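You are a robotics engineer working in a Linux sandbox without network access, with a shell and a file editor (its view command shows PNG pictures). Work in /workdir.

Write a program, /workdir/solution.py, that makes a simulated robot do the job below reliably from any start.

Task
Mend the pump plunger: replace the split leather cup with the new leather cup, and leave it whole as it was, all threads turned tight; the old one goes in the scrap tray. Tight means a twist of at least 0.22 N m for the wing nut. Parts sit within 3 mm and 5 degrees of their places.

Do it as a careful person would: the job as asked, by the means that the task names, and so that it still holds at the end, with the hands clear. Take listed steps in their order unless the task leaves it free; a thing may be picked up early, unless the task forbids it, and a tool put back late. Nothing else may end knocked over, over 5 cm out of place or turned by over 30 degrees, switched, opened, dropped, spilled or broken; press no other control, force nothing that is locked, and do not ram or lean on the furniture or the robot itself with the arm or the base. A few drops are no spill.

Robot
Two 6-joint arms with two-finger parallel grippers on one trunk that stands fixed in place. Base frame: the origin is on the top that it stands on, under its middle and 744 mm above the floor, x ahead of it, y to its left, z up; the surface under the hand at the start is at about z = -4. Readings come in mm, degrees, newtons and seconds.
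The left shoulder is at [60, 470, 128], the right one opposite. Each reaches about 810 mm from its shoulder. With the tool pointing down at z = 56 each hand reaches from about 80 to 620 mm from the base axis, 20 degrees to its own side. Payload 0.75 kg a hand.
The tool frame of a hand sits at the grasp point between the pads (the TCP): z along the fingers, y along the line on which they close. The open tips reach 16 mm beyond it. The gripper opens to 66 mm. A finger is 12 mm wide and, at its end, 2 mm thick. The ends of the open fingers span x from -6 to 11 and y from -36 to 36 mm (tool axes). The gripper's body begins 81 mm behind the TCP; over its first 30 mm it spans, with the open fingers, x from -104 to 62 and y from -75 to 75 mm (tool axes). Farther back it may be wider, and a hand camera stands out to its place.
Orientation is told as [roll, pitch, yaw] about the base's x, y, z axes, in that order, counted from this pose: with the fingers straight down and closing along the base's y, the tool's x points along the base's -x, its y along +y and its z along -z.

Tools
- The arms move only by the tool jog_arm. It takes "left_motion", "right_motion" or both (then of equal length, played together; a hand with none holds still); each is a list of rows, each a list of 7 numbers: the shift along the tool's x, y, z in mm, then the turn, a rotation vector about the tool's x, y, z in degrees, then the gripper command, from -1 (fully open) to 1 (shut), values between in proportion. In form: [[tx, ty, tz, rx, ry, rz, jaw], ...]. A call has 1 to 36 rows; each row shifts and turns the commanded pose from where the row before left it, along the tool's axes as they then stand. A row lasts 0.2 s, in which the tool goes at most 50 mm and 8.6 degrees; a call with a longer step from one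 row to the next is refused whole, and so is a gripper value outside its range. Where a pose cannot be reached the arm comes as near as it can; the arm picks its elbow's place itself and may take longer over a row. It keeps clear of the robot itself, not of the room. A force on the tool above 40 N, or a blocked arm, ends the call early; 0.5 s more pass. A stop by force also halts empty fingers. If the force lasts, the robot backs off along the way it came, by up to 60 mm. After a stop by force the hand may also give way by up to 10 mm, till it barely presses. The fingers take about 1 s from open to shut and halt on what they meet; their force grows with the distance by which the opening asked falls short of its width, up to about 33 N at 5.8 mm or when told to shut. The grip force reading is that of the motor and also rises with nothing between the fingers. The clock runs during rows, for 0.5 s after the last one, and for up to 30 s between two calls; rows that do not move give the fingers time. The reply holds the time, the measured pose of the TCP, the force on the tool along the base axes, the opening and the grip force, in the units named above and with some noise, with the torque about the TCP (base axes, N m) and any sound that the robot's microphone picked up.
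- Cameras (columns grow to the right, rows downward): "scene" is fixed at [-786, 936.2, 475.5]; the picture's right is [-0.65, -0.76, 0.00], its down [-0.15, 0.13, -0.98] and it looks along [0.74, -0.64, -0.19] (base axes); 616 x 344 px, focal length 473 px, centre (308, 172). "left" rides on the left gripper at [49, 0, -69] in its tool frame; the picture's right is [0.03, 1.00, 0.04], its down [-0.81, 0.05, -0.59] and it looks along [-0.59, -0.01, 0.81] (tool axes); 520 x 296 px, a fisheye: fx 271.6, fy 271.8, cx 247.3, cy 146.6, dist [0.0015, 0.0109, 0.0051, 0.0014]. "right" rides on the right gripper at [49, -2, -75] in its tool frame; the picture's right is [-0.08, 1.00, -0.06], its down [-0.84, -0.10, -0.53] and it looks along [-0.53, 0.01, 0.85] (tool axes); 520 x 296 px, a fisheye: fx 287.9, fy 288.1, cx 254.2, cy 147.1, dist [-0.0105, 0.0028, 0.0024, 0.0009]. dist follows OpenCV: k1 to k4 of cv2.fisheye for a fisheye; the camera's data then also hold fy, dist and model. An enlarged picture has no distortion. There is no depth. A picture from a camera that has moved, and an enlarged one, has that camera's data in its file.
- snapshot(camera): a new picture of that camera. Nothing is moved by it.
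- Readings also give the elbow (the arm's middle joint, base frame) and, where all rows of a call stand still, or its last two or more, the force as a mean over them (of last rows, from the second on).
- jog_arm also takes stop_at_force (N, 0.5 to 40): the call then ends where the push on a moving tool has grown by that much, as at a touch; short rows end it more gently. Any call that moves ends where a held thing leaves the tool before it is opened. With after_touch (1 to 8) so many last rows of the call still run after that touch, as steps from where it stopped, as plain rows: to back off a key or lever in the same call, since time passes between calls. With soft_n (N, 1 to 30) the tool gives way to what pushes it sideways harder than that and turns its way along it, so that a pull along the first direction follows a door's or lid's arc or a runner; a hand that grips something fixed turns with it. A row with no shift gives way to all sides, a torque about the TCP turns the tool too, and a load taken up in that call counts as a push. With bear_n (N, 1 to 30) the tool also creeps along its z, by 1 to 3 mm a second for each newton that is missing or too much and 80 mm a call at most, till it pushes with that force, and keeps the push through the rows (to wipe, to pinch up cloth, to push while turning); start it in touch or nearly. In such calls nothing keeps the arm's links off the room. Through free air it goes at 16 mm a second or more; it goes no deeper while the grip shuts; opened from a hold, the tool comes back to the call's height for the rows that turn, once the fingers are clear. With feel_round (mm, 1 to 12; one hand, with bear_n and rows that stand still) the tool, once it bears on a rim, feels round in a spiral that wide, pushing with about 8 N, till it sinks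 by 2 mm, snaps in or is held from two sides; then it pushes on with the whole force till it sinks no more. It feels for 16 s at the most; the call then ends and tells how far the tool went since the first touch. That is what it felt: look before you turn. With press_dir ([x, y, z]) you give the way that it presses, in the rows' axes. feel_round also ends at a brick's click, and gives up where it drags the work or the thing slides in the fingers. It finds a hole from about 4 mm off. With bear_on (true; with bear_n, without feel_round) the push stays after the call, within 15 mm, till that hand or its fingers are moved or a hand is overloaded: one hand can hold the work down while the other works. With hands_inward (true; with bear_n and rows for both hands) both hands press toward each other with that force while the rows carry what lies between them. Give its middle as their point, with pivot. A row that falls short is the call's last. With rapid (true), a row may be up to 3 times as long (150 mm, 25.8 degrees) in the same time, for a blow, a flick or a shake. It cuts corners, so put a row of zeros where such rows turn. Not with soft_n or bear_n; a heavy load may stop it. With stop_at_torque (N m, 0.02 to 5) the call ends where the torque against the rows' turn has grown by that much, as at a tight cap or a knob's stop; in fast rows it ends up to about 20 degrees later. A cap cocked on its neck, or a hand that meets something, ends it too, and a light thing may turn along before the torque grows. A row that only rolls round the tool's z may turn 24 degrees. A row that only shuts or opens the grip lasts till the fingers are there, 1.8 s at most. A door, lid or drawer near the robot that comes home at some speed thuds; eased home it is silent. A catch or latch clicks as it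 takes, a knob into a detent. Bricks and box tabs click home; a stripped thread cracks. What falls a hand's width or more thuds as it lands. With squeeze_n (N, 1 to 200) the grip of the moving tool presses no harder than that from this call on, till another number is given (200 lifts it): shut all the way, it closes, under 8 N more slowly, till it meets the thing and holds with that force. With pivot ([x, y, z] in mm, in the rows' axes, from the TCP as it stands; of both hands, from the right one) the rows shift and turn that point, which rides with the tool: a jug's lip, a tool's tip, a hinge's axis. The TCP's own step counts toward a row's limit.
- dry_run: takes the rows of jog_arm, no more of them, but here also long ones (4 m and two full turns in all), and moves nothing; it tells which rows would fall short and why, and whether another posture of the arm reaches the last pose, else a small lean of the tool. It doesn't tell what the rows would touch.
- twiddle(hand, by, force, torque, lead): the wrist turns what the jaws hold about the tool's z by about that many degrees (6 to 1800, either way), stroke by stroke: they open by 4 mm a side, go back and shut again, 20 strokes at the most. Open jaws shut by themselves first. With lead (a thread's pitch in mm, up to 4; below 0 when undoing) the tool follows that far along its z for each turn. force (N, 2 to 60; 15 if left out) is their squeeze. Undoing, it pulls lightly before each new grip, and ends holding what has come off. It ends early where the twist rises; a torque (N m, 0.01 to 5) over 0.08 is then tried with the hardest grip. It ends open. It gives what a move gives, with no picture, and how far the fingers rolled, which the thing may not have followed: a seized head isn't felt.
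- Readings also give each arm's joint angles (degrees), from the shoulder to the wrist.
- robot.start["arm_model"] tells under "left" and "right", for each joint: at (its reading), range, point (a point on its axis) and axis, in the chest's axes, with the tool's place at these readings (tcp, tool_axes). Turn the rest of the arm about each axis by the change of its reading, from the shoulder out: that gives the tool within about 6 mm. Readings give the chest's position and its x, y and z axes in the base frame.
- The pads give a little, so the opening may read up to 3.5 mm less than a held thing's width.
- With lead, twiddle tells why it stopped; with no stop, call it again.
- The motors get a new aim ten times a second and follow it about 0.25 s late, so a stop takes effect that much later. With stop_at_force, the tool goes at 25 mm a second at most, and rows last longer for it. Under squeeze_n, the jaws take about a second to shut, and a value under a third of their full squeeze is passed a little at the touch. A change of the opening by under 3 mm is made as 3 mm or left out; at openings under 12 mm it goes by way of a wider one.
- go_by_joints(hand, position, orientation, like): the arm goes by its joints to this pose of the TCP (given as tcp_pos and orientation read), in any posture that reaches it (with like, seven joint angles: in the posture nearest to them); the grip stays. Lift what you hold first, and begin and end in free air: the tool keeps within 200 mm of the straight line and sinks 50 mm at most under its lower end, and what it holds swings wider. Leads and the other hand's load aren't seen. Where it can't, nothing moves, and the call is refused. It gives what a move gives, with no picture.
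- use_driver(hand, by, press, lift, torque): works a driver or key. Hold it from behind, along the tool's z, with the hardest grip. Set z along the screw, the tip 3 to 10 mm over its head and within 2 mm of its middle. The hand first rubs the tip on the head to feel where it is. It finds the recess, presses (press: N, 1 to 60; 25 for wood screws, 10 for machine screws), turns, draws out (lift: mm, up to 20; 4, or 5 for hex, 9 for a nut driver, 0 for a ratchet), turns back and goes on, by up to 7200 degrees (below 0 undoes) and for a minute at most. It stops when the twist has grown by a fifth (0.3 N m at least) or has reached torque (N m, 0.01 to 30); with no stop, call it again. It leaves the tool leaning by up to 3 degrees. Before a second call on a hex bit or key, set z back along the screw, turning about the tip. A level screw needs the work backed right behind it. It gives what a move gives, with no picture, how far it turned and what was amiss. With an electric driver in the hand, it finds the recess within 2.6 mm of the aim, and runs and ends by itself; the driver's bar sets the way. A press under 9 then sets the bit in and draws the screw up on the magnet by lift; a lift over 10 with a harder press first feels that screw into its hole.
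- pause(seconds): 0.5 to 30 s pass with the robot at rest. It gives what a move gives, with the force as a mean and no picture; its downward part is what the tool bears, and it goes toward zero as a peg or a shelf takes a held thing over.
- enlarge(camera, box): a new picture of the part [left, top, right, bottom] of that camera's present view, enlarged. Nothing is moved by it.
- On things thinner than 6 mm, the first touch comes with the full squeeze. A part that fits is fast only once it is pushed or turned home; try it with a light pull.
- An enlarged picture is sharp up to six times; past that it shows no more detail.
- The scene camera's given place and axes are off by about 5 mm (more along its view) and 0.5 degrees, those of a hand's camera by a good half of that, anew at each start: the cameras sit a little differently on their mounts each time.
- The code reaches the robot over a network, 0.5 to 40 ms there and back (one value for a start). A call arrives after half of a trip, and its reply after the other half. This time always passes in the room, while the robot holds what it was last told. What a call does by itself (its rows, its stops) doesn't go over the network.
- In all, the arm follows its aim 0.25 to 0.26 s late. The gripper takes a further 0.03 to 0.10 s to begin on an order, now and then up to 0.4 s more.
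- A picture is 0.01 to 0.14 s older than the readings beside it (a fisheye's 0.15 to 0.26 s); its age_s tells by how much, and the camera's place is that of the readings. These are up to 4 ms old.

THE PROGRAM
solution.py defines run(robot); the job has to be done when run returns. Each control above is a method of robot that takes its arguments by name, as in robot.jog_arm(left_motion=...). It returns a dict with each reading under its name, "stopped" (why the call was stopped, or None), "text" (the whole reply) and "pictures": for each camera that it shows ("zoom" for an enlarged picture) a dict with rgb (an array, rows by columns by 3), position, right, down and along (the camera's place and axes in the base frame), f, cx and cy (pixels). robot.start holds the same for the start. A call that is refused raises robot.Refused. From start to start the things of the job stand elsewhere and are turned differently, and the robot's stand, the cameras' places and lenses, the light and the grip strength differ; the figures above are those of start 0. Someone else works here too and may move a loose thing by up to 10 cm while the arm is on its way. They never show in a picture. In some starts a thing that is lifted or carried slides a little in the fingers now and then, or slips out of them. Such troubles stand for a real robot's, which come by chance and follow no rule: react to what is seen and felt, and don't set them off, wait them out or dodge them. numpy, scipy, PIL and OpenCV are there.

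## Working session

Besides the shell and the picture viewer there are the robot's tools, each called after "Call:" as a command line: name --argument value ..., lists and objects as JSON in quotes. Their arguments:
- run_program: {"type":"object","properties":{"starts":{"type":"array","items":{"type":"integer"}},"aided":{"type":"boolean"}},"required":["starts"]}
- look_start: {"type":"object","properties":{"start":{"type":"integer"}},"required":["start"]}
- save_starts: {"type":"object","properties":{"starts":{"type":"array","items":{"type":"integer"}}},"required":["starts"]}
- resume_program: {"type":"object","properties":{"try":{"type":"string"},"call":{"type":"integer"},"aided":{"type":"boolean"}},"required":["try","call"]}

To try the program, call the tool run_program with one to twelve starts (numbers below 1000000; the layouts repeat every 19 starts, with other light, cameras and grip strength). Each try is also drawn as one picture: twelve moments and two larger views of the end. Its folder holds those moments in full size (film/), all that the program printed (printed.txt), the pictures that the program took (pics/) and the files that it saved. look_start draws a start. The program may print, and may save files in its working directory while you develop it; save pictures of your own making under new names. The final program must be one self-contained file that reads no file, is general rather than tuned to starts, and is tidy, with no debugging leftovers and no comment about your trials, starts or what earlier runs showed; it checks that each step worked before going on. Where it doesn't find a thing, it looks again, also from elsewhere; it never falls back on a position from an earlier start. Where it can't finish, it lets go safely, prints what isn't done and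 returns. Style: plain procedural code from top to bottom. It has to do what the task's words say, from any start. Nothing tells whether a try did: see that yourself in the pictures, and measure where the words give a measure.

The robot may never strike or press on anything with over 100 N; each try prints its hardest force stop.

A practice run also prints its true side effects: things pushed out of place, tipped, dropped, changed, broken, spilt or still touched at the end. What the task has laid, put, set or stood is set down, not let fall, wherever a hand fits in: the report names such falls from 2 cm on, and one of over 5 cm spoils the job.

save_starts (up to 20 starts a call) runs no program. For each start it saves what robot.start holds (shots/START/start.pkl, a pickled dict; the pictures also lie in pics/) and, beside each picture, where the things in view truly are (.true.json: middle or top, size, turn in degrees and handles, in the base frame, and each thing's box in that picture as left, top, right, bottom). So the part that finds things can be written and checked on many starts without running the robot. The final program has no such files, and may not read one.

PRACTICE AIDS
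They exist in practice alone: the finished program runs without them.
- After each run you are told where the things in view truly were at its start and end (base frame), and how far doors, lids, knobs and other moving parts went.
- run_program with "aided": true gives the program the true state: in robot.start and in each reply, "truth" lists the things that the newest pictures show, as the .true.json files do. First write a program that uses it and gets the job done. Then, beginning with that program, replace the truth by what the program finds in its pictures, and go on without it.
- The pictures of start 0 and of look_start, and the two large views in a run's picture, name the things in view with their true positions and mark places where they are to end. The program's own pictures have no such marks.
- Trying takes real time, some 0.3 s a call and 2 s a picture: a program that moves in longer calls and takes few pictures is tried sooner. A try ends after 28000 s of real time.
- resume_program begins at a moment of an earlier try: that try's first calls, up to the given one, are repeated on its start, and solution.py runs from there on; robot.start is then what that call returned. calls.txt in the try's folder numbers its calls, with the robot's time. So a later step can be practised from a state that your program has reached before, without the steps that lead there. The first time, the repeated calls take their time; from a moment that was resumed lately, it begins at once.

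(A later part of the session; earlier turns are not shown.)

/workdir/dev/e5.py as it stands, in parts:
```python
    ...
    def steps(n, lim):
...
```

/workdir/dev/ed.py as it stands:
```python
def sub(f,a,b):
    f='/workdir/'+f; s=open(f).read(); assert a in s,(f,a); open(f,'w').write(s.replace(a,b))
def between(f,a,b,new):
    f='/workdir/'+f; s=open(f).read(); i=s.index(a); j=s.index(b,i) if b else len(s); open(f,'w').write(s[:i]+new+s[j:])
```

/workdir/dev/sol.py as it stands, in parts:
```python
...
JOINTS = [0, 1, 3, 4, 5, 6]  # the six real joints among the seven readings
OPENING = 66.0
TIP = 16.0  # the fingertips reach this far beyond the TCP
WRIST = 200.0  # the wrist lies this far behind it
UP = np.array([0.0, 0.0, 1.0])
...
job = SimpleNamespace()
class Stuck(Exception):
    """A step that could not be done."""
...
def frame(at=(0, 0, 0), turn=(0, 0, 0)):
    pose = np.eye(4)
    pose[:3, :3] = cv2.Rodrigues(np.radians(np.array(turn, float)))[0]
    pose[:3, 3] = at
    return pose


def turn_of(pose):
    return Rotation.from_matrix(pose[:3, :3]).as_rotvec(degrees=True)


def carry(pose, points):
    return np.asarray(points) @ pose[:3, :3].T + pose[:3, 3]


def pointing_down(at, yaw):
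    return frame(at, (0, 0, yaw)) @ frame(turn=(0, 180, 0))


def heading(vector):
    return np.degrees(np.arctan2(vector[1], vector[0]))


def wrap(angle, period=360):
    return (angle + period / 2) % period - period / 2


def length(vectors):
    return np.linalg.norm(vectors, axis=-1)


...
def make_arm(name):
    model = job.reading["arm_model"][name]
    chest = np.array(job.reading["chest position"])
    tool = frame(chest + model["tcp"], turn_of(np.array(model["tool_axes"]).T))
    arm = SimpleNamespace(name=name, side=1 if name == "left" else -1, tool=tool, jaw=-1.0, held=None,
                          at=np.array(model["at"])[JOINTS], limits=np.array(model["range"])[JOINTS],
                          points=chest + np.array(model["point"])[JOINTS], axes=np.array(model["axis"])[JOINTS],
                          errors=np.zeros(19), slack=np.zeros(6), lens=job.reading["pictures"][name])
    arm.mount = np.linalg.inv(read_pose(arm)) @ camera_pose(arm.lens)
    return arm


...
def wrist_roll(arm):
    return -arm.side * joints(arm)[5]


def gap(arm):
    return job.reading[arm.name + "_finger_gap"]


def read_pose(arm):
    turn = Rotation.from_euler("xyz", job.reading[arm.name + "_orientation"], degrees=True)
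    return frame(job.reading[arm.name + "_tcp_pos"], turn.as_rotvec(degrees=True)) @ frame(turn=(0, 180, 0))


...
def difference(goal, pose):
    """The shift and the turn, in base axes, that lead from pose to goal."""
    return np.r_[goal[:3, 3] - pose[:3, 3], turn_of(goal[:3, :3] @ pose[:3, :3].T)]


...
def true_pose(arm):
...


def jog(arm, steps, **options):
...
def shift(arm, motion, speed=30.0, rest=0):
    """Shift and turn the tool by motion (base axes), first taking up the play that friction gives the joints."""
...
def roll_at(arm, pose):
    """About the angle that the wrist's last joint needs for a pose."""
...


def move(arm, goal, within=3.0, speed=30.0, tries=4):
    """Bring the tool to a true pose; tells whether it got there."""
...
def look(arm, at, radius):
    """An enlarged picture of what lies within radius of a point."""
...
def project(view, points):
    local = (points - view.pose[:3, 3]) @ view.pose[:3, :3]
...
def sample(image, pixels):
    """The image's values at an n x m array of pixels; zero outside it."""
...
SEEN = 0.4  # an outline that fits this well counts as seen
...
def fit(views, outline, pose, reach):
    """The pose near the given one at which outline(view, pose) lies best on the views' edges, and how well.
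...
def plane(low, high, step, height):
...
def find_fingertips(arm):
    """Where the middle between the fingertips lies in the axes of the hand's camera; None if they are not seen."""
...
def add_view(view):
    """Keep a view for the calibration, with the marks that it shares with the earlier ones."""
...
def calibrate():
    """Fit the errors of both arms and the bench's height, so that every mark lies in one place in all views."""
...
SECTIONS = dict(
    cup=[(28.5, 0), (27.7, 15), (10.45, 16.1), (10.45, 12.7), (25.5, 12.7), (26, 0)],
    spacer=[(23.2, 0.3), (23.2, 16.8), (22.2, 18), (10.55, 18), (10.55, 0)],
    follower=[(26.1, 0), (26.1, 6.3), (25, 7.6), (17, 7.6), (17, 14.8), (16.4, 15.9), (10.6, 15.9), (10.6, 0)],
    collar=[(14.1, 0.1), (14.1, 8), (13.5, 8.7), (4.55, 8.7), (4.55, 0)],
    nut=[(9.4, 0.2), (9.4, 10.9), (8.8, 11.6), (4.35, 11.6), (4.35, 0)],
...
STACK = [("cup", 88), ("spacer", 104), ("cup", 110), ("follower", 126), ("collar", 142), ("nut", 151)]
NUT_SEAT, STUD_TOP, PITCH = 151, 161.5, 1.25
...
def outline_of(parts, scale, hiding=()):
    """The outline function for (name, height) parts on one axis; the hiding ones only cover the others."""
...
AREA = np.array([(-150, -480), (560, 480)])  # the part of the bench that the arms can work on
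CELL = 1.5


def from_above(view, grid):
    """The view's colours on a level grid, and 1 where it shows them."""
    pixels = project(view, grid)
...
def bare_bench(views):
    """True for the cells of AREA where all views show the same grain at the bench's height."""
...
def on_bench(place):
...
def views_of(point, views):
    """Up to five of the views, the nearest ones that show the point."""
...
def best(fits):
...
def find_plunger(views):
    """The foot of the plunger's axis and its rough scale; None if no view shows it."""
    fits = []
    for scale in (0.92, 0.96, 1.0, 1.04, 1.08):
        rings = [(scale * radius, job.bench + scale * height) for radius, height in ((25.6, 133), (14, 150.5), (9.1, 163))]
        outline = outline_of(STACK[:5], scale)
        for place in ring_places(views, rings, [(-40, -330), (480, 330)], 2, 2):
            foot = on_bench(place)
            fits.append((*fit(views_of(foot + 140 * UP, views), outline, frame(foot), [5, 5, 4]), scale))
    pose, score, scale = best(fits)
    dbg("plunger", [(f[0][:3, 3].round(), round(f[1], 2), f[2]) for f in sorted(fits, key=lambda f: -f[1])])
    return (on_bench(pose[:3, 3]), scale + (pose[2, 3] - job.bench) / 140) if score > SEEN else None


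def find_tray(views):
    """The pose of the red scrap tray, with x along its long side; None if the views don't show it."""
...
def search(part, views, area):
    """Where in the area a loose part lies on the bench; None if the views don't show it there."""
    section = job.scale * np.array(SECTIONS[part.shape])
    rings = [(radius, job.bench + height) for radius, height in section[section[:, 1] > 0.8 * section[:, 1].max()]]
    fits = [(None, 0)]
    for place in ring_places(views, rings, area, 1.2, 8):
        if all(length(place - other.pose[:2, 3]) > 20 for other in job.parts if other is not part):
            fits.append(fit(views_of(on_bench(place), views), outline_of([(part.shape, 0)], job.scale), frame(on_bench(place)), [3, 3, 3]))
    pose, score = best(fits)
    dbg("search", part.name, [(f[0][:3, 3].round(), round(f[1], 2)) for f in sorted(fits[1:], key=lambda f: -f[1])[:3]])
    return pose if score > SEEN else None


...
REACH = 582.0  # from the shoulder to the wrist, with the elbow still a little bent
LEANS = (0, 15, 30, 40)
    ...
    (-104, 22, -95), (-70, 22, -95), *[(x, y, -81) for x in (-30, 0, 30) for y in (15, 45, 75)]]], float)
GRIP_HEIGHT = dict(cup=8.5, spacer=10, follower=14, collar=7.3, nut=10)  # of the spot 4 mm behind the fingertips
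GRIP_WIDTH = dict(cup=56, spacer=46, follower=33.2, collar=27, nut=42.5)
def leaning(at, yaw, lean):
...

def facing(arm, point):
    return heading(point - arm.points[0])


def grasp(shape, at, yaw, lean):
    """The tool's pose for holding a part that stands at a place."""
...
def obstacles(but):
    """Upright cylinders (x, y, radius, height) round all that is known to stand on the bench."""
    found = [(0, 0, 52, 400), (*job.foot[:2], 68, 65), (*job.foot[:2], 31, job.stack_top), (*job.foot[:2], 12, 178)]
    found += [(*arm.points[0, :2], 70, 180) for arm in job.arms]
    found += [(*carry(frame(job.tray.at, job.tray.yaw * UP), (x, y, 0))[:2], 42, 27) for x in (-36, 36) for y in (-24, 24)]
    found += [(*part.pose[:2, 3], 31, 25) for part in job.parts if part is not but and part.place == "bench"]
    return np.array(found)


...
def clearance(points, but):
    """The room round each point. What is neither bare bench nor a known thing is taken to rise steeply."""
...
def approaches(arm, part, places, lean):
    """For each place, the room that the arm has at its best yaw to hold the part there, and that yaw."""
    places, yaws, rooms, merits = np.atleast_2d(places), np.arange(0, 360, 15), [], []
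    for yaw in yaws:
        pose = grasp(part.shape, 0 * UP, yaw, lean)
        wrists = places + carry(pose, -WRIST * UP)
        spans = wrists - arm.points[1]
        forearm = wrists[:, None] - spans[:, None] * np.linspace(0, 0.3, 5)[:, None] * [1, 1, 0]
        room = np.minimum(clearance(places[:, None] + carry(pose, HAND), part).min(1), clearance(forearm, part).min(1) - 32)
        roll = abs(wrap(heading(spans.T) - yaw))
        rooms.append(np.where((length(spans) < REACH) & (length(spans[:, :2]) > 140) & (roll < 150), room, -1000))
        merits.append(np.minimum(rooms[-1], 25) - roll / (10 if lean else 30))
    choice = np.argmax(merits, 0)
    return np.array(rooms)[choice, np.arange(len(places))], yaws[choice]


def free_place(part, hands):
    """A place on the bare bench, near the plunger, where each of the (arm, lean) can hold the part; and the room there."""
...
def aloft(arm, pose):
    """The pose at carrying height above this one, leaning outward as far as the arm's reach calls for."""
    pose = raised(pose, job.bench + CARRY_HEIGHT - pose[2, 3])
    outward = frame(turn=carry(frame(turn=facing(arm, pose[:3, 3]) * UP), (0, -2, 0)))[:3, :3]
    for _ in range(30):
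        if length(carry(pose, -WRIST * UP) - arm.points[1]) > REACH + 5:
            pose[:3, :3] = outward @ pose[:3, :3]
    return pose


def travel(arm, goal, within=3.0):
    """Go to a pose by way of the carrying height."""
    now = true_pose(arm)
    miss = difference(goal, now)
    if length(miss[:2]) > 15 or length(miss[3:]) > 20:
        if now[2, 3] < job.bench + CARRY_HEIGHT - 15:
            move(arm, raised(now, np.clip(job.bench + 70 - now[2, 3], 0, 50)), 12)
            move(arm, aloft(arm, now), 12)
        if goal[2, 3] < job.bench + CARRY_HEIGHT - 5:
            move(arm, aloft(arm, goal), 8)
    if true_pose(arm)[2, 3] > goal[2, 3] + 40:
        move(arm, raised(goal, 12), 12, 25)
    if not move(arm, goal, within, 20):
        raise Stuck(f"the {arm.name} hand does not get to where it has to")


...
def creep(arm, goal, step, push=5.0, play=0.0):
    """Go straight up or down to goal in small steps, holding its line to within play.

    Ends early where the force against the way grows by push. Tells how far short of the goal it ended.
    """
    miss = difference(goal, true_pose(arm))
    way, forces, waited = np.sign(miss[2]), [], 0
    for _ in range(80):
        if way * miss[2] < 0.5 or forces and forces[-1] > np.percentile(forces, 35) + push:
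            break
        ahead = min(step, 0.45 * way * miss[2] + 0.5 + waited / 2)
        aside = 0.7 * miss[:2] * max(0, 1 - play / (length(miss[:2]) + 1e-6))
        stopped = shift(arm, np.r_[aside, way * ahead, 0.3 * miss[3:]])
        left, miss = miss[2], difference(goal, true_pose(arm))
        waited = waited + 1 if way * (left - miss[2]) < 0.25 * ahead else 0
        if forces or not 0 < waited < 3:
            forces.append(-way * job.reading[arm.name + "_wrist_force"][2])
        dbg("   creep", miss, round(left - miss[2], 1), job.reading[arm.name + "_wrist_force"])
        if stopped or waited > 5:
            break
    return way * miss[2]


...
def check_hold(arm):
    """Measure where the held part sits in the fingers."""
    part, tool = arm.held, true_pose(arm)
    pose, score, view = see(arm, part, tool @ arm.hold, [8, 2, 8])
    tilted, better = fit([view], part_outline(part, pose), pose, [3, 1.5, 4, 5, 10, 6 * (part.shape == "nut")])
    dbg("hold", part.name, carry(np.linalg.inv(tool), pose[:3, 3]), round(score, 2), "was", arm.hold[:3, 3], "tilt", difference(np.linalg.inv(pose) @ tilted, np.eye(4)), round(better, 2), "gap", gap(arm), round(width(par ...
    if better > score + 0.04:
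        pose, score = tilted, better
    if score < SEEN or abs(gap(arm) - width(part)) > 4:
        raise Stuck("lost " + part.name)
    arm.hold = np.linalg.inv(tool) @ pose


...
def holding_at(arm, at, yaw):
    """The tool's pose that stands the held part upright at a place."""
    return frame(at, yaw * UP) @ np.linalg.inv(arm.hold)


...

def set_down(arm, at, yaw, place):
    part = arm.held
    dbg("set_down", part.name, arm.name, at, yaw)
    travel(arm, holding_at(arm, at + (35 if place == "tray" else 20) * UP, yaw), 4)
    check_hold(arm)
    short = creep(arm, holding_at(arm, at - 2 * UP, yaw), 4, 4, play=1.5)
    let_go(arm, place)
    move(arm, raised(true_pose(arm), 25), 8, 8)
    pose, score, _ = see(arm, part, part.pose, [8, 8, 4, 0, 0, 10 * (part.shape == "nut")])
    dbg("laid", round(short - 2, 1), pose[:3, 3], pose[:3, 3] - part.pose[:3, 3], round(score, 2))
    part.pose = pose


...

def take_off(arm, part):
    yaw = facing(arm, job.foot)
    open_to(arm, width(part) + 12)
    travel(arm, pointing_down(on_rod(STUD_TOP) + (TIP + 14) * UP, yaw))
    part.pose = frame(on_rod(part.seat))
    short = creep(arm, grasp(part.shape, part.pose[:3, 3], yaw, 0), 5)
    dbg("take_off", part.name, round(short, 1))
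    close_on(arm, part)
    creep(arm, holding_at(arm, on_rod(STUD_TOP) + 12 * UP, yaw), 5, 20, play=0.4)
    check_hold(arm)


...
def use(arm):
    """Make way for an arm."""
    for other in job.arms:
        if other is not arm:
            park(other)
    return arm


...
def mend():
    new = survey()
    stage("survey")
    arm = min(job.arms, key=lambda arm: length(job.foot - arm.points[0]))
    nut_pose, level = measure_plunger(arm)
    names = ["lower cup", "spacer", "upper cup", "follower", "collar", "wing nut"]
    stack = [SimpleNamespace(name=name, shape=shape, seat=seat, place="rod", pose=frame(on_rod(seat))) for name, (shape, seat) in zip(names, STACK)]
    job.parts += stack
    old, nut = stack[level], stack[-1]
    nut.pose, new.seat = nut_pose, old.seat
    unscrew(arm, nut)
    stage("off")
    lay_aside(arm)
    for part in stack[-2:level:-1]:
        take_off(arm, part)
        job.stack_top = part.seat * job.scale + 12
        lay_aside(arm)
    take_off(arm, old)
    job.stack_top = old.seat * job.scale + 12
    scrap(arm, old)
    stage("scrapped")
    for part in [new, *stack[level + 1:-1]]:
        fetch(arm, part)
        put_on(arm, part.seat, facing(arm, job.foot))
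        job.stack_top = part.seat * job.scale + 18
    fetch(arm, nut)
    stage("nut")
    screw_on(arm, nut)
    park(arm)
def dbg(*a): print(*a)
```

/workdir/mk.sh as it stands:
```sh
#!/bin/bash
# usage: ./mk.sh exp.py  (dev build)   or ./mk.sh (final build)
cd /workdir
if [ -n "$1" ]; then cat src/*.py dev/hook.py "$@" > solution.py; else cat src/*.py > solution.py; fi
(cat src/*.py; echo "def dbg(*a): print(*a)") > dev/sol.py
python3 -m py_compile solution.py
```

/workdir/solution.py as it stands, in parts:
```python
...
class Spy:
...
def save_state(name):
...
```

```bash
cd /workdir && cat > src/7_hands.py <<'E'

# ---------------------------------------------------------------- moving about

CARRY_HEIGHT = 232.0  # of the TCP above the bench


def raised(pose, by):
    return frame(by * UP) @ pose


def aloft(arm, pose):
    """The pose at carrying height above this one, leaning outward as far as the arm's reach calls for."""
    pose = raised(pose, job.bench + CARRY_HEIGHT - pose[2, 3])
    outward = frame(turn=carry(frame(turn=facing(arm, pose[:3, 3]) * UP), (0, -2, 0)))[:3, :3]
    for _ in range(30):
        if length(carry(pose, -WRIST * UP) - arm.points[1]) > REACH + 5:
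            pose[:3, :3] = outward @ pose[:3, :3]
    return pose


def rise(arm):
    """Go up to the carrying height; beside the plunger in small steps."""
    now = true_pose(arm)
    if length(now[:2, 3] - job.foot[:2]) < 20 and now[2, 3] < on_rod(STUD_TOP)[2] + TIP:
        creep(arm, raised(now, on_rod(STUD_TOP)[2] + 35 - now[2, 3]), 6, 20)
    if now[2, 3] < job.bench + 50:
        move(arm, raised(now, 45), 12, 15)
    if true_pose(arm)[2, 3] < job.bench + CARRY_HEIGHT - 15:
        move(arm, aloft(arm, now), 12)


def travel(arm, goal, within=3.0):
    """Go to a pose by way of the carrying height."""
    miss = difference(goal, true_pose(arm))
    if length(miss[:2]) > 15 or length(miss[3:]) > 20:
        rise(arm)
        if goal[2, 3] < job.bench + CARRY_HEIGHT - 5:
            move(arm, aloft(arm, goal), 8)
    if true_pose(arm)[2, 3] > goal[2, 3] + 40:
        move(arm, raised(goal, 12), 12, 25)
    if not move(arm, goal, within, 20):
        raise Stuck(f"the {arm.name} hand does not get to where it has to")


def park(arm):
    travel(arm, station(arm, *STATIONS[0]), 12)


def use(arm):
    """Make way for an arm."""
    park(job.arms[arm is job.arms[0]])
    return arm


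def creep(arm, goal, step, push=5.0, play=0.0):
    """Go straight up or down to goal in small steps, holding its line to within play.

    Ends early where the force against the way exceeds the joints' friction by push. Tells how far short it ended.
    """
    miss, waited = difference(goal, true_pose(arm)), 0
    way = 1 if miss[2] > 0 else -1
    for _ in range(90):
        if way * miss[2] < 0.5 or waited > 10:
            break
        ahead = min(step, 0.45 * way * miss[2] + 0.5 + waited / 2)
        aside = 0.7 * miss[:2] * max(0, 1 - play / (length(miss[:2]) + 1e-6))
        shift(arm, np.r_[aside, way * ahead, 0.3 * miss[3:]])
        left, miss = miss[2], difference(goal, true_pose(arm))
        went, force = way * (left - miss[2]), -way * job.reading[arm.name + "_wrist_force"][2]
        dbg("   creep", miss, round(went, 1), job.reading[arm.name + "_wrist_force"])
        if force > np.median(arm.friction[way][-25:]) + push + 2 * (went > 0.7 * ahead):
            break
        waited = waited + 1 if went < 0.25 * ahead else 0
        if went > 2:
            arm.friction[way].append(force)
    return way * miss[2]


def open_to(arm, opening):
    arm.jaw = max(-1.0, 1 - 2 * opening / OPENING)
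    jog(arm, [np.zeros(6)] * 2)


def shut(arm, squeeze=FULL_SQUEEZE):
    arm.jaw = 1.0
    jog(arm, [np.zeros(6)] * (2 if squeeze == FULL_SQUEEZE else 14), squeeze_n=squeeze)


# ---------------------------------------------------------------- handling the parts

def width(part):
    return GRIP_WIDTH[part.shape] * job.scale


def on_rod(height):
    return job.foot + height * job.scale * UP


def part_outline(part, pose):
    rod = [("rod", (job.foot[2] - pose[2, 3]) / job.scale)] if length(pose[:2, 3] - job.foot[:2]) < 6 else []
    return outline_of([(part.shape, 0)], job.scale, rod)


def see(arm, part, pose, reach):
    """Look at a part that should be within reach of this pose; its pose, how well it fits, and the view."""
    view = look(arm, carry(pose, 8 * UP), 1.25 * max(width(part) / 2, SECTIONS[part.shape][0][0]) + reach[0])
    return (*fit([view], part_outline(part, pose), pose, [*reach, 0, 0, 12 * (part.shape == "nut")]), view)


def check_hold(arm):
    """Measure where the held part sits in the fingers."""
    part, tool = arm.held, true_pose(arm)
    pose, score, view = see(arm, part, tool @ arm.hold, [8, 2.5, 9])
    tilted, better = fit([view], part_outline(part, pose), pose, [4, 1.5, 4, 5, 14])
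    dbg("hold", part.name, carry(np.linalg.inv(tool), pose[:3, 3]), round(score, 2), "was", arm.hold[:3, 3], "tilt", turn_of(np.linalg.inv(pose) @ tilted), round(better, 2), "gap", gap(arm), round(width(part), 1))
    if better > score + 0.05:
        pose, score = tilted, better
    if score < SEEN or not -5 < gap(arm) - width(part) < 2.5:
        raise Stuck(f"the {part.name} does not sit in the fingers as it should")
    arm.hold, part.pose = np.linalg.inv(tool) @ pose, pose


def take(arm, part):
    """Count the part between the shut fingers as held."""
    tool = true_pose(arm)
    arm.held, part.place = part, "hand"
    arm.hold = np.linalg.inv(tool) @ frame(part.pose[:3, 3], (heading(tool[:3, 1]) - 90) * UP)
    arm.hold[1, 3] = 0
    check_hold(arm)


def let_go(arm, place):
    part, pose = arm.held, true_pose(arm) @ arm.hold
    part.pose, part.place, arm.held = frame(pose[:3, 3], (heading(pose[:3, 1]) - 90) * UP), place, None
    open_to(arm, width(part) + 12)


def holding_at(arm, at, yaw):
    """The tool's pose that stands the held part upright at a place."""
    return frame(at, yaw * UP) @ np.linalg.inv(arm.hold)


def pick_up(arm, part, lean=0):
    room, (yaw,) = approaches(arm, part, part.pose[:3, 3], lean)
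    dbg("pick_up", part.name, arm.name, part.pose[:3, 3], room, yaw, lean)
    open_to(arm, width(part) + 16)
    travel(arm, raised(grasp(part.shape, part.pose[:3, 3], yaw, lean), 32), 4)
    pose, score, _ = see(arm, part, part.pose, [12, 12, 4])
    dbg("seen", pose[:3, 3], round(score, 2))
    if score < SEEN:
        raise Stuck(f"the {part.name} is not where it was")
    part.pose = pose
    if part.shape == "nut":
        yaw += wrap(heading(pose[:3, 0]) - yaw, 180)
    if creep(arm, grasp(part.shape, pose[:3, 3], yaw, lean), 4) > 3:
        raise Stuck(f"the fingers do not get down to the {part.name}")
    shut(arm, CUP_SQUEEZE if part.shape == "cup" else FULL_SQUEEZE)
    take(arm, part)
    move(arm, raised(true_pose(arm), 30), 8, 8)
    check_hold(arm)


def set_down(arm, at, yaw, place):
    part = arm.held
    dbg("set_down", part.name, arm.name, at, yaw)
    travel(arm, holding_at(arm, at + 34 * UP, yaw), 4)
    check_hold(arm)
    short = creep(arm, holding_at(arm, at - 2 * UP, yaw), 4, 4, play=1.5)
    if short > 7:
        raise Stuck(f"something is in the way where the {part.name} should be laid")
    let_go(arm, place)
    move(arm, raised(true_pose(arm), 30), 8, 8)
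    pose, score, _ = see(arm, part, part.pose, [8, 8, 5])
    dbg("laid", round(short - 2, 1), pose[:3, 3], pose[:3, 3] - part.pose[:3, 3], round(score, 2))
    if score < SEEN:
        raise Stuck(f"the {part.name} does not lie where it was set down")
    part.pose = pose


def lay_aside(arm, lean=0, then=()):
    at, room = free_place(arm.held, [(arm, lean), *then])
    dbg("free", at, room)
    set_down(arm, at, approaches(arm, arm.held, at, lean)[1][0], "bench")


def above_rod(arm):
    travel(use(arm), pointing_down(on_rod(STUD_TOP) + (TIP + 28) * UP, facing(arm, job.foot)))


def take_off(arm, part):
    yaw = facing(arm, job.foot)
    open_to(arm, width(part) + 12)
    above_rod(arm)
    short = creep(arm, grasp(part.shape, part.pose[:3, 3], yaw, 0), 5)
    dbg("take_off", part.name, round(short, 1))
    if short > 3:
        raise Stuck(f"the fingers do not get down to the {part.name}")
    shut(arm)
    take(arm, part)
    if creep(arm, holding_at(arm, on_rod(STUD_TOP) + 12 * UP, yaw), 5, 15, play=0.4) > 3:
        raise Stuck(f"the {part.name} does not come off the rod")
    check_hold(arm)


def lower_onto_rod(arm, seat, yaw):
    """Thread the held part on the rod, down to a seat; where it catches, try a little to each side."""
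    part = arm.held
    travel(arm, holding_at(arm, on_rod(STUD_TOP) + 20 * UP, yaw))
    check_hold(arm)
    for aside in [(0, 0), (0, 0), (1.3, 0), (-1.3, 0), (0, 1.3), (0, -1.3)]:
        short = creep(arm, holding_at(arm, on_rod(seat) + (*aside, -1.5), yaw), 2.5 if seat < 140 else 1.6)
        check_hold(arm)
        dbg("put_on", part.name, round(short - 1.5, 1), part.pose[:3, 3] - on_rod(seat))
        if part.pose[2, 3] < on_rod(seat)[2] + (1.8 if part.shape == "nut" else 3.5):
            return
        creep(arm, raised(true_pose(arm), 7), 3, 15)
    raise Stuck(f"the {part.name} does not go down the rod")


def put_on(arm, part):
    lower_onto_rod(arm, part.seat, facing(arm, job.foot))
    let_go(arm, "rod")
    creep(arm, raised(true_pose(arm), 20), 6, 15)
    part.pose, score, _ = see(arm, part, frame(on_rod(part.seat)), [3, 3, 6])
    dbg("seated", part.pose[:3, 3] - on_rod(part.seat), round(score, 2))
    if score < SEEN or part.pose[2, 3] > on_rod(part.seat)[2] + 3.5:
        raise Stuck(f"the {part.name} does not sit on its seat")

E
cat > src/8_nut.py <<'E'

# ---------------------------------------------------------------- the plunger and its wing nut

ROLL_LIMIT = 168.0
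SNUG, TIGHT = 0.25, 1.1  # N m as read at the wrist, which includes all friction


def lowered(parts, by):
    return [(name, height - by) for name, height in parts]


def measure_plunger(arm):
    """Look at the plunger from all round, for its axis and its size."""
    top, views = on_rod(NUT_SEAT), []
    for yaw, lean in ((-115, 0), (115, 0), (0, 25), (0, 0)):
        travel(arm, leaning(top + 68 * UP, facing(arm, top) + yaw, lean), 6)
        views.append(look(arm, top - 20 * UP, 52))
    pose, reach = frame(top), 10
    for step in (0.012, 0.003):
        fits = [(*fit(views, outline_of(lowered(STACK[2:5], NUT_SEAT), scale, [("nut", 0)]), pose, [reach] * 3), scale)
                for scale in job.scale + step * np.arange(-3, 4)]
        (pose, score, job.scale), reach = best(fits), 2
    job.foot = pose[:3, 3] - NUT_SEAT * job.scale * UP
    dbg("measured", round(score, 2), job.scale, job.foot, job.bench)
    if score < 0.3:
        raise Stuck("the plunger could not be measured")


def see_nut(arm, nut):
    """Measure the nut on its stud; tells whether it is there."""
    view = look(arm, on_rod(NUT_SEAT + 6), 40)
    seat = fit([view], outline_of(lowered(STACK[2:5], NUT_SEAT), job.scale, [("nut", 2)]), frame(on_rod(NUT_SEAT)), [3, 3, 1.5])[0]
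    outline = outline_of([("nut", 0)], job.scale)
    pose, score = best(fit([view], outline, seat @ frame(5 * UP, yaw * UP), [2, 2, 9, 0, 0, 16]) for yaw in range(0, 180, 12))
    dbg("nut", seat[:3, 3] - on_rod(NUT_SEAT), pose[:3, 3] - seat[:3, 3], round(heading(pose[:3, 0]), 1), round(score, 2), "in tool", carry(np.linalg.inv(true_pose(arm)), pose[:3, 3]))
    if score > SEEN:
        nut.pose, nut.rise = pose, (pose[2, 3] - seat[2, 3]) / job.scale
    return score > SEEN


def roll(arm, angle, step=20, **options):
    count = int(np.ceil(abs(angle) / step))
    return jog(arm, [np.r_[0, 0, 0, 0, 0, angle / count]] * count, **options) if count else ""


def before_stroke(arm, nut, way, behind):
    """The tool's pose round the nut, so far behind its wings, from which the wrist has room to turn it that way."""
    yaw = facing(arm, job.foot) + way * (ROLL_LIMIT - 92)
    return grasp("nut", nut.pose[:3, 3], yaw + wrap(heading(nut.pose[:3, 0]) + way * behind - yaw, 180), 0)


def take_wings(arm, nut, way, by_tips):
    """Pinch the nut across its wing tips or, for more twist than that gives, put the fingers behind the wings."""
    behind = 0 if by_tips else 68
    open_to(arm, OPENING)
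    roll(arm, roll_at(arm, before_stroke(arm, nut, way, behind)) - wrist_roll(arm))
    for _ in range(4):
        if not see_nut(arm, nut):
            raise Stuck("the wing nut is not on its stud")
        goal = before_stroke(arm, nut, way, behind)
        miss = difference(goal, true_pose(arm))
        if miss[2] < -8:
            move(arm, raised(goal, -miss[2]), 3)
            creep(arm, goal, 5)
        elif move(arm, goal, 1.8, tries=3) and length(miss[3:]) < 30:
            return shut(arm) if by_tips else open_to(arm, 26 * job.scale)
    raise Stuck("the fingers do not get to the wing nut")


def stroke(arm, nut, way, by_tips):
    """Turn the nut by up to half a turn, down its stud for way 1 and up for -1; tells whether it got snug."""
    start, play = wrist_roll(arm), 0 if by_tips else 25
    angle = way * min(180 + play, ROLL_LIMIT - way * start)
    stopped = roll(arm, angle, 20 if by_tips else 8, **dict(stop_at_torque=SNUG) if way > 0 else {})
    turned = wrist_roll(arm) - start - way * play
    nut.pose, nut.rise = nut.pose @ frame(-PITCH * turned / 360 * UP, -turned * UP), nut.rise - PITCH * turned / 360
    dbg("turned", round(turned, 1), by_tips, stopped[32:60], gap(arm), job.reading[arm.name + "_torque"])
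    return "torque" in stopped


def lifts_off(arm, nut):
    """Pull lightly at the pinched nut, and tell whether it comes along."""
    if abs(gap(arm) - width(nut)) > 3 or not see_nut(arm, nut):
        return False
    start = true_pose(arm)
    pulled = 6 - creep(arm, raised(start, 6), 2, 6)
    pose, score, _ = see(arm, nut, raised(nut.pose, pulled / 2), [2, 2, abs(pulled) / 2 + 3])
    dbg("pull", round(pulled, 1), pose[:3, 3] - nut.pose[:3, 3], round(score, 2))
    if pulled > 2.5 and pose[2, 3] - nut.pose[2, 3] > pulled / 2:
        nut.pose = pose
        take(arm, nut)
        return True
    if pulled > 1:
        creep(arm, start, 2, 3)
    return False


def unscrew(arm, nut):
    above_rod(arm)
    see_nut(arm, nut)
    for _ in range(30):
        by_tips = nut.rise > 1.2
        take_wings(arm, nut, -1, by_tips)
        stroke(arm, nut, -1, by_tips)
        if nut.rise > 7.8 and lifts_off(arm, nut):
            creep(arm, raised(true_pose(arm), 15), 5, 15)
            return check_hold(arm)
    raise Stuck("the wing nut does not come off")


def start_thread(arm, nut):
    """Set the held nut on the stud and turn it till a light pull shows that the thread has caught."""
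    for _ in range(3):
        yaw = facing(arm, job.foot) + 155
        lower_onto_rod(arm, NUT_SEAT + 8, yaw)
        for turn in range(0, 320, 40):
            miss = difference(holding_at(arm, on_rod(NUT_SEAT), yaw - turn - 40), true_pose(arm))
            shift(arm, np.r_[0.7 * miss[:2], -0.2, 40 * read_pose(arm)[:3, 2]])
            dbg("   creep start", miss, job.reading[arm.name + "_wrist_force"], job.reading[arm.name + "_torque"])
        arm.held, nut.place = None, "rod"
        if not lifts_off(arm, nut):
            return
    raise Stuck("the wing nut's thread does not catch")


def tighten(arm):
    """Turn the snug nut on in small steps; tells whether it got tight within the wrist's range."""
    twists = []
    while wrist_roll(arm) < ROLL_LIMIT and len(twists) < 45:
        roll(arm, 2.5, 1)
        twists.append(job.reading[arm.name + "_torque"][2])
        if twists[-1] > TIGHT or twists[-1] < max(twists) - 0.5:
            break
    dbg("tighten", twists)
    return max(twists, default=0) > 0.75 * TIGHT


def screw_on(arm, nut):
    start_thread(arm, nut)
    snug = False
    for _ in range(30):
        by_tips = nut.rise > 1.9 and not snug
        take_wings(arm, nut, 1, by_tips)
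        snug = snug or stroke(arm, nut, 1, by_tips)
        if snug and nut.rise > 2.8:
            raise Stuck("the wing nut binds before it is down")
        if snug and not by_tips:
            if tighten(arm):
                return open_to(arm, OPENING)
            snug = False
    raise Stuck("the wing nut does not get tight")

E
cat > src/9_run.py <<'E'

# ---------------------------------------------------------------- looking over the bench

def sweep(arm, stations):
    """Take a wide view from each of the stations, and keep it for the calibration."""
    views = []
    for place in stations:
        move(arm, station(arm, *place), 10, 45)
        views.append(look(arm, carry(true_pose(arm), (-50, 0, 300)), 250))
        add_view(views[-1])
    park(arm)
    return views


def map_bench(views):
    bare, cells = bare_bench(views), plane(*AREA, CELL, job.bench)
    for at, radius in [(job.foot, 125), (job.tray[:3, 3], 115), *[(on_bench(part.pose[:3, 3]), 55) for part in job.parts]]:
        bare |= length(cells - at) < radius
    bare = ndimage.binary_closing(bare, iterations=8)
    job.bare = CELL * (ndimage.distance_transform_edt(bare) - ndimage.distance_transform_edt(~bare))


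def survey(new):
    """Calibrate the arms and find the plunger, the tray, the new cup and the free parts of the bench."""
    for arm in job.arms:
        open_to(arm, 46)
        for place in STATIONS:
            move(arm, station(arm, *place), 10, 45)
            arm.tips = find_fingertips(arm)
            if arm.tips is not None:
                break
        else:
            raise Stuck(f"the {arm.name} camera does not show its fingers")
        open_to(arm, OPENING)
        park(arm)
    for aside in ((0, 0, 0, 0, 0), (25, 15, 0, 28, 0), (15, 35, 10, -28, 0)):
        views = [view for arm in job.arms for view in sweep(arm, STATIONS + aside)]
        calibrate()
        job.tray = find_tray(views)
        if find_plunger(views) and job.tray is not None and search(new, views, AREA):
            break
    else:
        raise Stuck("the plunger, the scrap tray and the new cup are not all to be seen")
    job.parts.append(new)
    map_bench(views)
    for arm in job.arms:
        places = plane((120, 150), (330, 340), 10, job.bench + 110).reshape(-1, 3)
        x, y, z = places[clearance(places * [1, arm.side, 1], None).argmax()]
        travel(arm, station(arm, x, y, z + 40, 50, 0), 10)
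        sweep(arm, [(x, y, z + 40, 50, 0), (x, y, z, -40, 12), (x, y, z - 25, -110, 0), (x, y, z - 5, -170, 0), (x, y, z - 30, -60, -10)])
    calibrate()
    job.foot[2] = job.tray[2, 3] = new.pose[2, 3] = job.bench


def look_for(part, spots):
    """Search the bench round these spots, from all the stations that show them."""
    views = [[] for _ in spots]
    for arm in sorted(job.arms, key=lambda arm: length(arm.points[0] - spots[0])):
        for place in STATIONS:
            ahead = carry(np.linalg.inv(station(arm, *place) @ arm.mount), spots)
            for index in np.flatnonzero((abs(ahead[:, :2]) < ahead[:, 2:] * [1.1, 0.6]).all(1) & (length(ahead) < 540)):
                move(arm, station(arm, *place), 10, 45)
                views[index].append(look(arm, spots[index], 150))
        park(arm)
        if any(search(part, shown, spot[:2] + [(-140,), (140,)]) for spot, shown in zip(spots, views) if shown):
            return True
    return False


def is_on_rod(arm, part):
    above_rod(arm)
    if part.shape == "nut":
        return see_nut(arm, part)
    pose, score, _ = see(arm, part, frame(on_rod(part.seat)), [3, 3, 8])
    dbg("on rod?", pose[:3, 3] - on_rod(part.seat), round(score, 2))
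    if score > SEEN:
        part.pose = pose
    return score > SEEN


def find_again(part):
    """After a step has gone wrong, get the hands clear and find out where the part is now."""
    for arm in job.arms:
        if arm.held and gap(arm) > width(part) - 6 and not is_supported(arm):
            return rise(arm)
        if arm.held:
            let_go(arm, "unknown")
        elif arm.jaw > -1:
            open_to(arm, width(part) + 12)
        rise(arm)
    dbg("find_again", part.name, part.pose[:3, 3])
    if length(part.pose[:2, 3] - job.foot[:2]) < 40 and is_on_rod(job.worker, part):
        part.place = "rod"
        return
    park(use(job.worker))
    if not (look_for(part, [on_bench(part.pose[:3, 3])]) or look_for(part, plane(AREA[0] + 90, AREA[1], 195, job.bench).reshape(-1, 3))):
        raise Stuck(f"the {part.name} is nowhere to be seen")


def is_supported(arm):
    """Whether the held part stands on the bench or its seat, so that it may be let go."""
    at = carry(true_pose(arm), arm.hold[:3, 3])
    return at[2] < (on_rod(arm.held.seat)[2] if length(at[:2] - job.foot[:2]) < 6 else job.bench) + 9


# ---------------------------------------------------------------- the job

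def fetch(arm, part):
    """Get a part from the bench into this arm's hand, by way of a better place where that is needed."""
    if approaches(arm, part, part.pose[:3, 3], 0)[0] < 10:
        other, lean = best_hand(part, [(arm, 0)])
        if other is not arm or lean:
            pick_up(use(other), part, lean)
            lay_aside(other, lean, [(arm, 0)])
    pick_up(use(arm), part)


def best_hand(part, then):
    """The arm and lean that have the most room to pick up a part and lay it where the next hand can take it."""
    ways = [((arm, lean), min(room, free_place(part, [(arm, lean), *then])[1], 20) - lean / 5)
            for arm in job.arms for lean in LEANS for room in approaches(arm, part, part.pose[:3, 3], lean)[0] if room > -100]
    if not ways:
        raise Stuck(f"the {part.name} lies out of reach")
    return best(ways)[0]


def scrap(part):
    floor = job.tray[:3, 3] + 4 * UP
    ways = [(arm, lean) for arm in job.arms for lean in LEANS if approaches(arm, part, floor + 30 * UP, lean)[0] > 0]
    dbg("scrap ways", [(w[0].name, w[1]) for w in ways])
    if not ways:
        raise Stuck("the scrap tray is out of reach")
    arm, lean = max(ways, key=lambda way: min(free_place(part, [(job.worker, 0), way])[1], 20) - way[1] / 5 + 20 * (way[0] is job.worker and not way[1]))
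    if part.place != "hand" and approaches(arm, part, part.pose[:3, 3], lean)[0] < 10:
        fetch(job.worker, part)
    if part.place == "hand" and (arm is not job.worker or lean):
        lay_aside(job.worker, 0, [(arm, lean)])
    if part.place != "hand":
        pick_up(use(arm), part, lean)
    set_down(arm, floor, approaches(arm, part, floor + 30 * UP, lean)[1][0], "tray")


def bring(part, place):
    """Bring a part to the bench, the tray or the rod, starting over from wherever it is after a mishap."""
    worker = job.worker
    for _ in range(8):
        try:
            for arm in job.arms:
                if arm.held:
                    lay_aside(arm, np.degrees(np.arcsin(arm.hold[0, 2])), [(worker, 0)])
            if part.place == "rod":
                (unscrew if part.shape == "nut" else take_off)(worker, part)
            if place == "tray":
                scrap(part)
            elif place == "rod":
                if not worker.held:
                    fetch(worker, part)
                stage("fit" + part.name.split()[0]) if part.shape == "nut" else None
                (screw_on if part.shape == "nut" else put_on)(worker, part)
            elif worker.held:
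                lay_aside(worker)
            return
        except Stuck as mishap:
            print("Starting over:", mishap)
            dbg("MISHAP", part.name, place, mishap)
            stage("mishap%d" % Spy.n)
            find_again(part)
    raise Stuck(f"the {part.name} does not get to the {place}")


def shade(view, cup):
    """How light the top of a cup is in a view."""
    spots = [carry(frame(turn=yaw * UP), (20, 0, 15.5)) for yaw in range(0, 360, 6)]
    pixels = project(view, carry(cup.pose, job.scale * np.array([spots])))
    return np.median(sample(view.rgb, pixels)[sample(view.clear, pixels) > 0][:, 0])


def is_split(cup, sound_shade):
    """The split cup is blackened with wear; a sound one is as light as the new one."""
    above_rod(job.worker)
    found = shade(look(job.worker, cup.pose[:3, 3] + 15 * UP, 40), cup)
    dbg("shade", cup.name, found, sound_shade)
    return found < 0.48 * sound_shade


def mend(to_do):
    new = SimpleNamespace(name="new cup", shape="cup", seat=0)
    survey(new)
    sound_shade = np.median([shade(view, new) for view in views_of(new.pose[:3, 3] + 15 * UP, job.views)])
    job.worker = min(job.arms, key=lambda arm: length(job.foot - arm.points[0]))
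    measure_plunger(job.worker)
    names = ["lower cup", "spacer", "upper cup", "follower", "collar", "wing nut"]
    stack = [SimpleNamespace(name=name, shape=shape, seat=seat, rise=0.0, place="rod", pose=frame(on_rod(seat)))
             for name, (shape, seat) in zip(names, STACK)]
    job.parts += stack
    stage("survey")
    laid_aside = []
    for part in stack[::-1]:
        if part.shape == "cup" and (part is stack[0] or is_split(part, sound_shade)):
            break
        bring(part, "bench")
        laid_aside.insert(0, part)
    bring(part, "tray")
    to_do.pop(0)
    new.seat = part.seat
    for part in [new, *laid_aside[:-1]]:
        bring(part, "rod")
    to_do.pop(0)
    bring(laid_aside[-1], "rod")
    to_do.pop(0)


def clear_away(arm):
    """Set down what the hand holds, and get it out of the way."""
    if arm.held and not is_supported(arm):
        lay_aside(arm, np.degrees(np.arcsin(arm.hold[0, 2])))
    arm.held = None
    open_to(arm, OPENING)
    park(arm)


def run(robot):
    vars(job).update(robot=robot, reading=robot.start, bench=-4.0, foot=np.zeros(3), views=[], matches=[], parts=[])
    job.arms = [make_arm("left"), make_arm("right")]
    to_do = ["put the split cup in the scrap tray", "build up the plunger with the new cup", "turn the wing nut tight"]
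    try:
        mend(to_do)
    except (Stuck, robot.Refused) as trouble:
        print(f"Giving up: {trouble}. Not done: {'; '.join(to_do)}.")
    for arm in job.arms:
        try:
            clear_away(arm)
        except (Stuck, robot.Refused) as trouble:
            print(f"The {arm.name} hand is not clear: {trouble}.")
E
cd dev; python3 - <<'E'
from ed import *
sub('src/1_base.py','errors=np.zeros(19), slack=np.zeros(6), lens=job.reading["pictures"][name])','errors=np.zeros(19), slack=np.zeros(6), friction={1: [8.0], -1: [6.0]},\n                          lens=job.reading["pictures"][name])')
sub('src/1_base.py','OPENING = 66.0\n','OPENING = 66.0\nFULL_SQUEEZE, CUP_SQUEEZE = 200, 7  # newtons; a loose cup goes oval in a hard grip\n')
sub('src/5_survey.py','''    """The foot of the plunger's axis and its rough scale; None if no view shows it."""''','''    """Find the foot of the plunger's axis and its rough scale; tells whether the views show it."""''')
sub('src/5_survey.py','''    return (on_bench(pose[:3, 3]), scale + (pose[2, 3] - job.bench) / 140) if score > SEEN else None''','''    job.foot, job.scale = on_bench(pose[:3, 3]), scale + (pose[2, 3] - job.bench) / 140
    return score > SEEN''')
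sub('src/5_survey.py','''    """Where in the area a loose part lies on the bench; None if the views don't show it there."""''','''    """Find where in the area a loose part lies on the bench; tells whether the views show it there."""''')
sub('src/5_survey.py','''    return pose if score > SEEN else None''','''    if score > SEEN:
        part.pose, part.place = pose, "bench"
    return score > SEEN''')
sub('src/5_survey.py','frame(on_bench(place)), [3, 3, 3]))','frame(on_bench(place)), [5, 5, 6]))')
sub('src/5_survey.py','CELL = 1.5\n','''CELL = 1.5
# Where the left hand looks over the bench from, as x, y, z, yaw and lean; the right hand mirrors them.
STATIONS = np.array([(260, 330, 320, -40, 0), (330, 220, 310, -130, 0), (230, 110, 305, -160, -8), (130, 230, 305, -175, -8),
                     (150, 130, 310, -70, 15), (220, 120, 305, -10, 0), (100, 220, 310, 70, 10)])
''')
sub('src/6_plan.py','def facing(','''def station(arm, x, y, z, yaw, lean):
    return leaning((x, y * arm.side, z), yaw * arm.side, lean)


def facing(''')
sub('src/6_plan.py','(*job.foot[:2], 31, job.stack_top), (*job.foot[:2], 12, 178)]','(*job.foot[:2], 12, 178)]\n    found += [(*job.foot[:2], 31, (part.seat + 22) * job.scale) for part in job.parts if part.place == "rod"]')
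sub('src/6_plan.py','frame(job.tray.at, job.tray.yaw * UP)','job.tray')
sub('src/6_plan.py','follower=14, collar=7.3','follower=13.5, collar=7')
sub('src/6_plan.py','''    for yaw in yaws:
        pose''','''    if part.shape == "nut" and part.place == "bench" and length(places[0] - part.pose[:3, 3]) == 0:
        yaws = heading(part.pose[:3, 0]) + np.array([0, 180])
    for yaw in yaws:
        pose''')
E
cat > e4.py <<'E'
def stage(name): save_state(name)
_run = run
def run(robot):
    job.first = robot.start
    pickle.dump(dict(robot.start), open("start.pkl", "wb"))
    try: _run(Spy(robot))
    except Exception: print(traceback.format_exc()[-400:])
    dbg("END")
_print = print
def print(*a, **k):
    if k: return _print(*a, **k)
    dbg("PRINT", *a)
    if not str(a[0]).startswith("Starting over"): _print(*a)
E
cd ..; ./mk.sh dev/e4.py; python3 - <<'E'
import sys; sys.path.insert(0,'dev')
from sol import *
job.scale=1
h=np.linalg.inv(grasp('cup',0*UP,40,30))@frame(turn=40*UP); print(np.degrees(np.arcsin(h[0,2])))
E
python3 -m pyflakes solution.py 2>&1 | head
```

```text
-30.000000000000004
python3.13: No module named pyflakes
```

```bash
cd /workdir/dev; python3 - <<'E'
from ed import *
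sub('src/7_hands.py','''def lay_aside(arm, lean=0, then=()):
''','''def lay_aside(arm, then=()):
    """Set the held part down on a free place where each (arm, lean) of then can take it up again."""
    lean = -np.degrees(np.arcsin(arm.hold[0, 2]))
''')
sub('src/9_run.py','lay_aside(other, lean, [(arm, 0)])','lay_aside(other, [(arm, 0)])')
sub('src/9_run.py','lay_aside(job.worker, 0, [(arm, lean)])','lay_aside(job.worker, [(arm, lean)])')
sub('src/9_run.py','lay_aside(arm, np.degrees(np.arcsin(arm.hold[0, 2])), [(worker, 0)])','lay_aside(arm, [(worker, 0)])')
sub('src/9_run.py','lay_aside(arm, np.degrees(np.arcsin(arm.hold[0, 2])))','lay_aside(arm)')
sub('src/8_nut.py','yaw = facing(arm, job.foot) + way * (ROLL_LIMIT - 92)','yaw = facing(arm, job.foot) + 0.95 * way * (ROLL_LIMIT - 92) - 0.05 * wrist_roll(arm)')
from off import *
start('../runs/015_start42'); print(job.arms[0].limits.T)
E
cd ..; ./mk.sh dev/e4.py; tar czf bak/src_021.tgz src dev/*.py
```

```text
[[-175. -104.    2. -175. -105. -175.]
 [ 175.   70.  178.  175.  126.  175.]]
```

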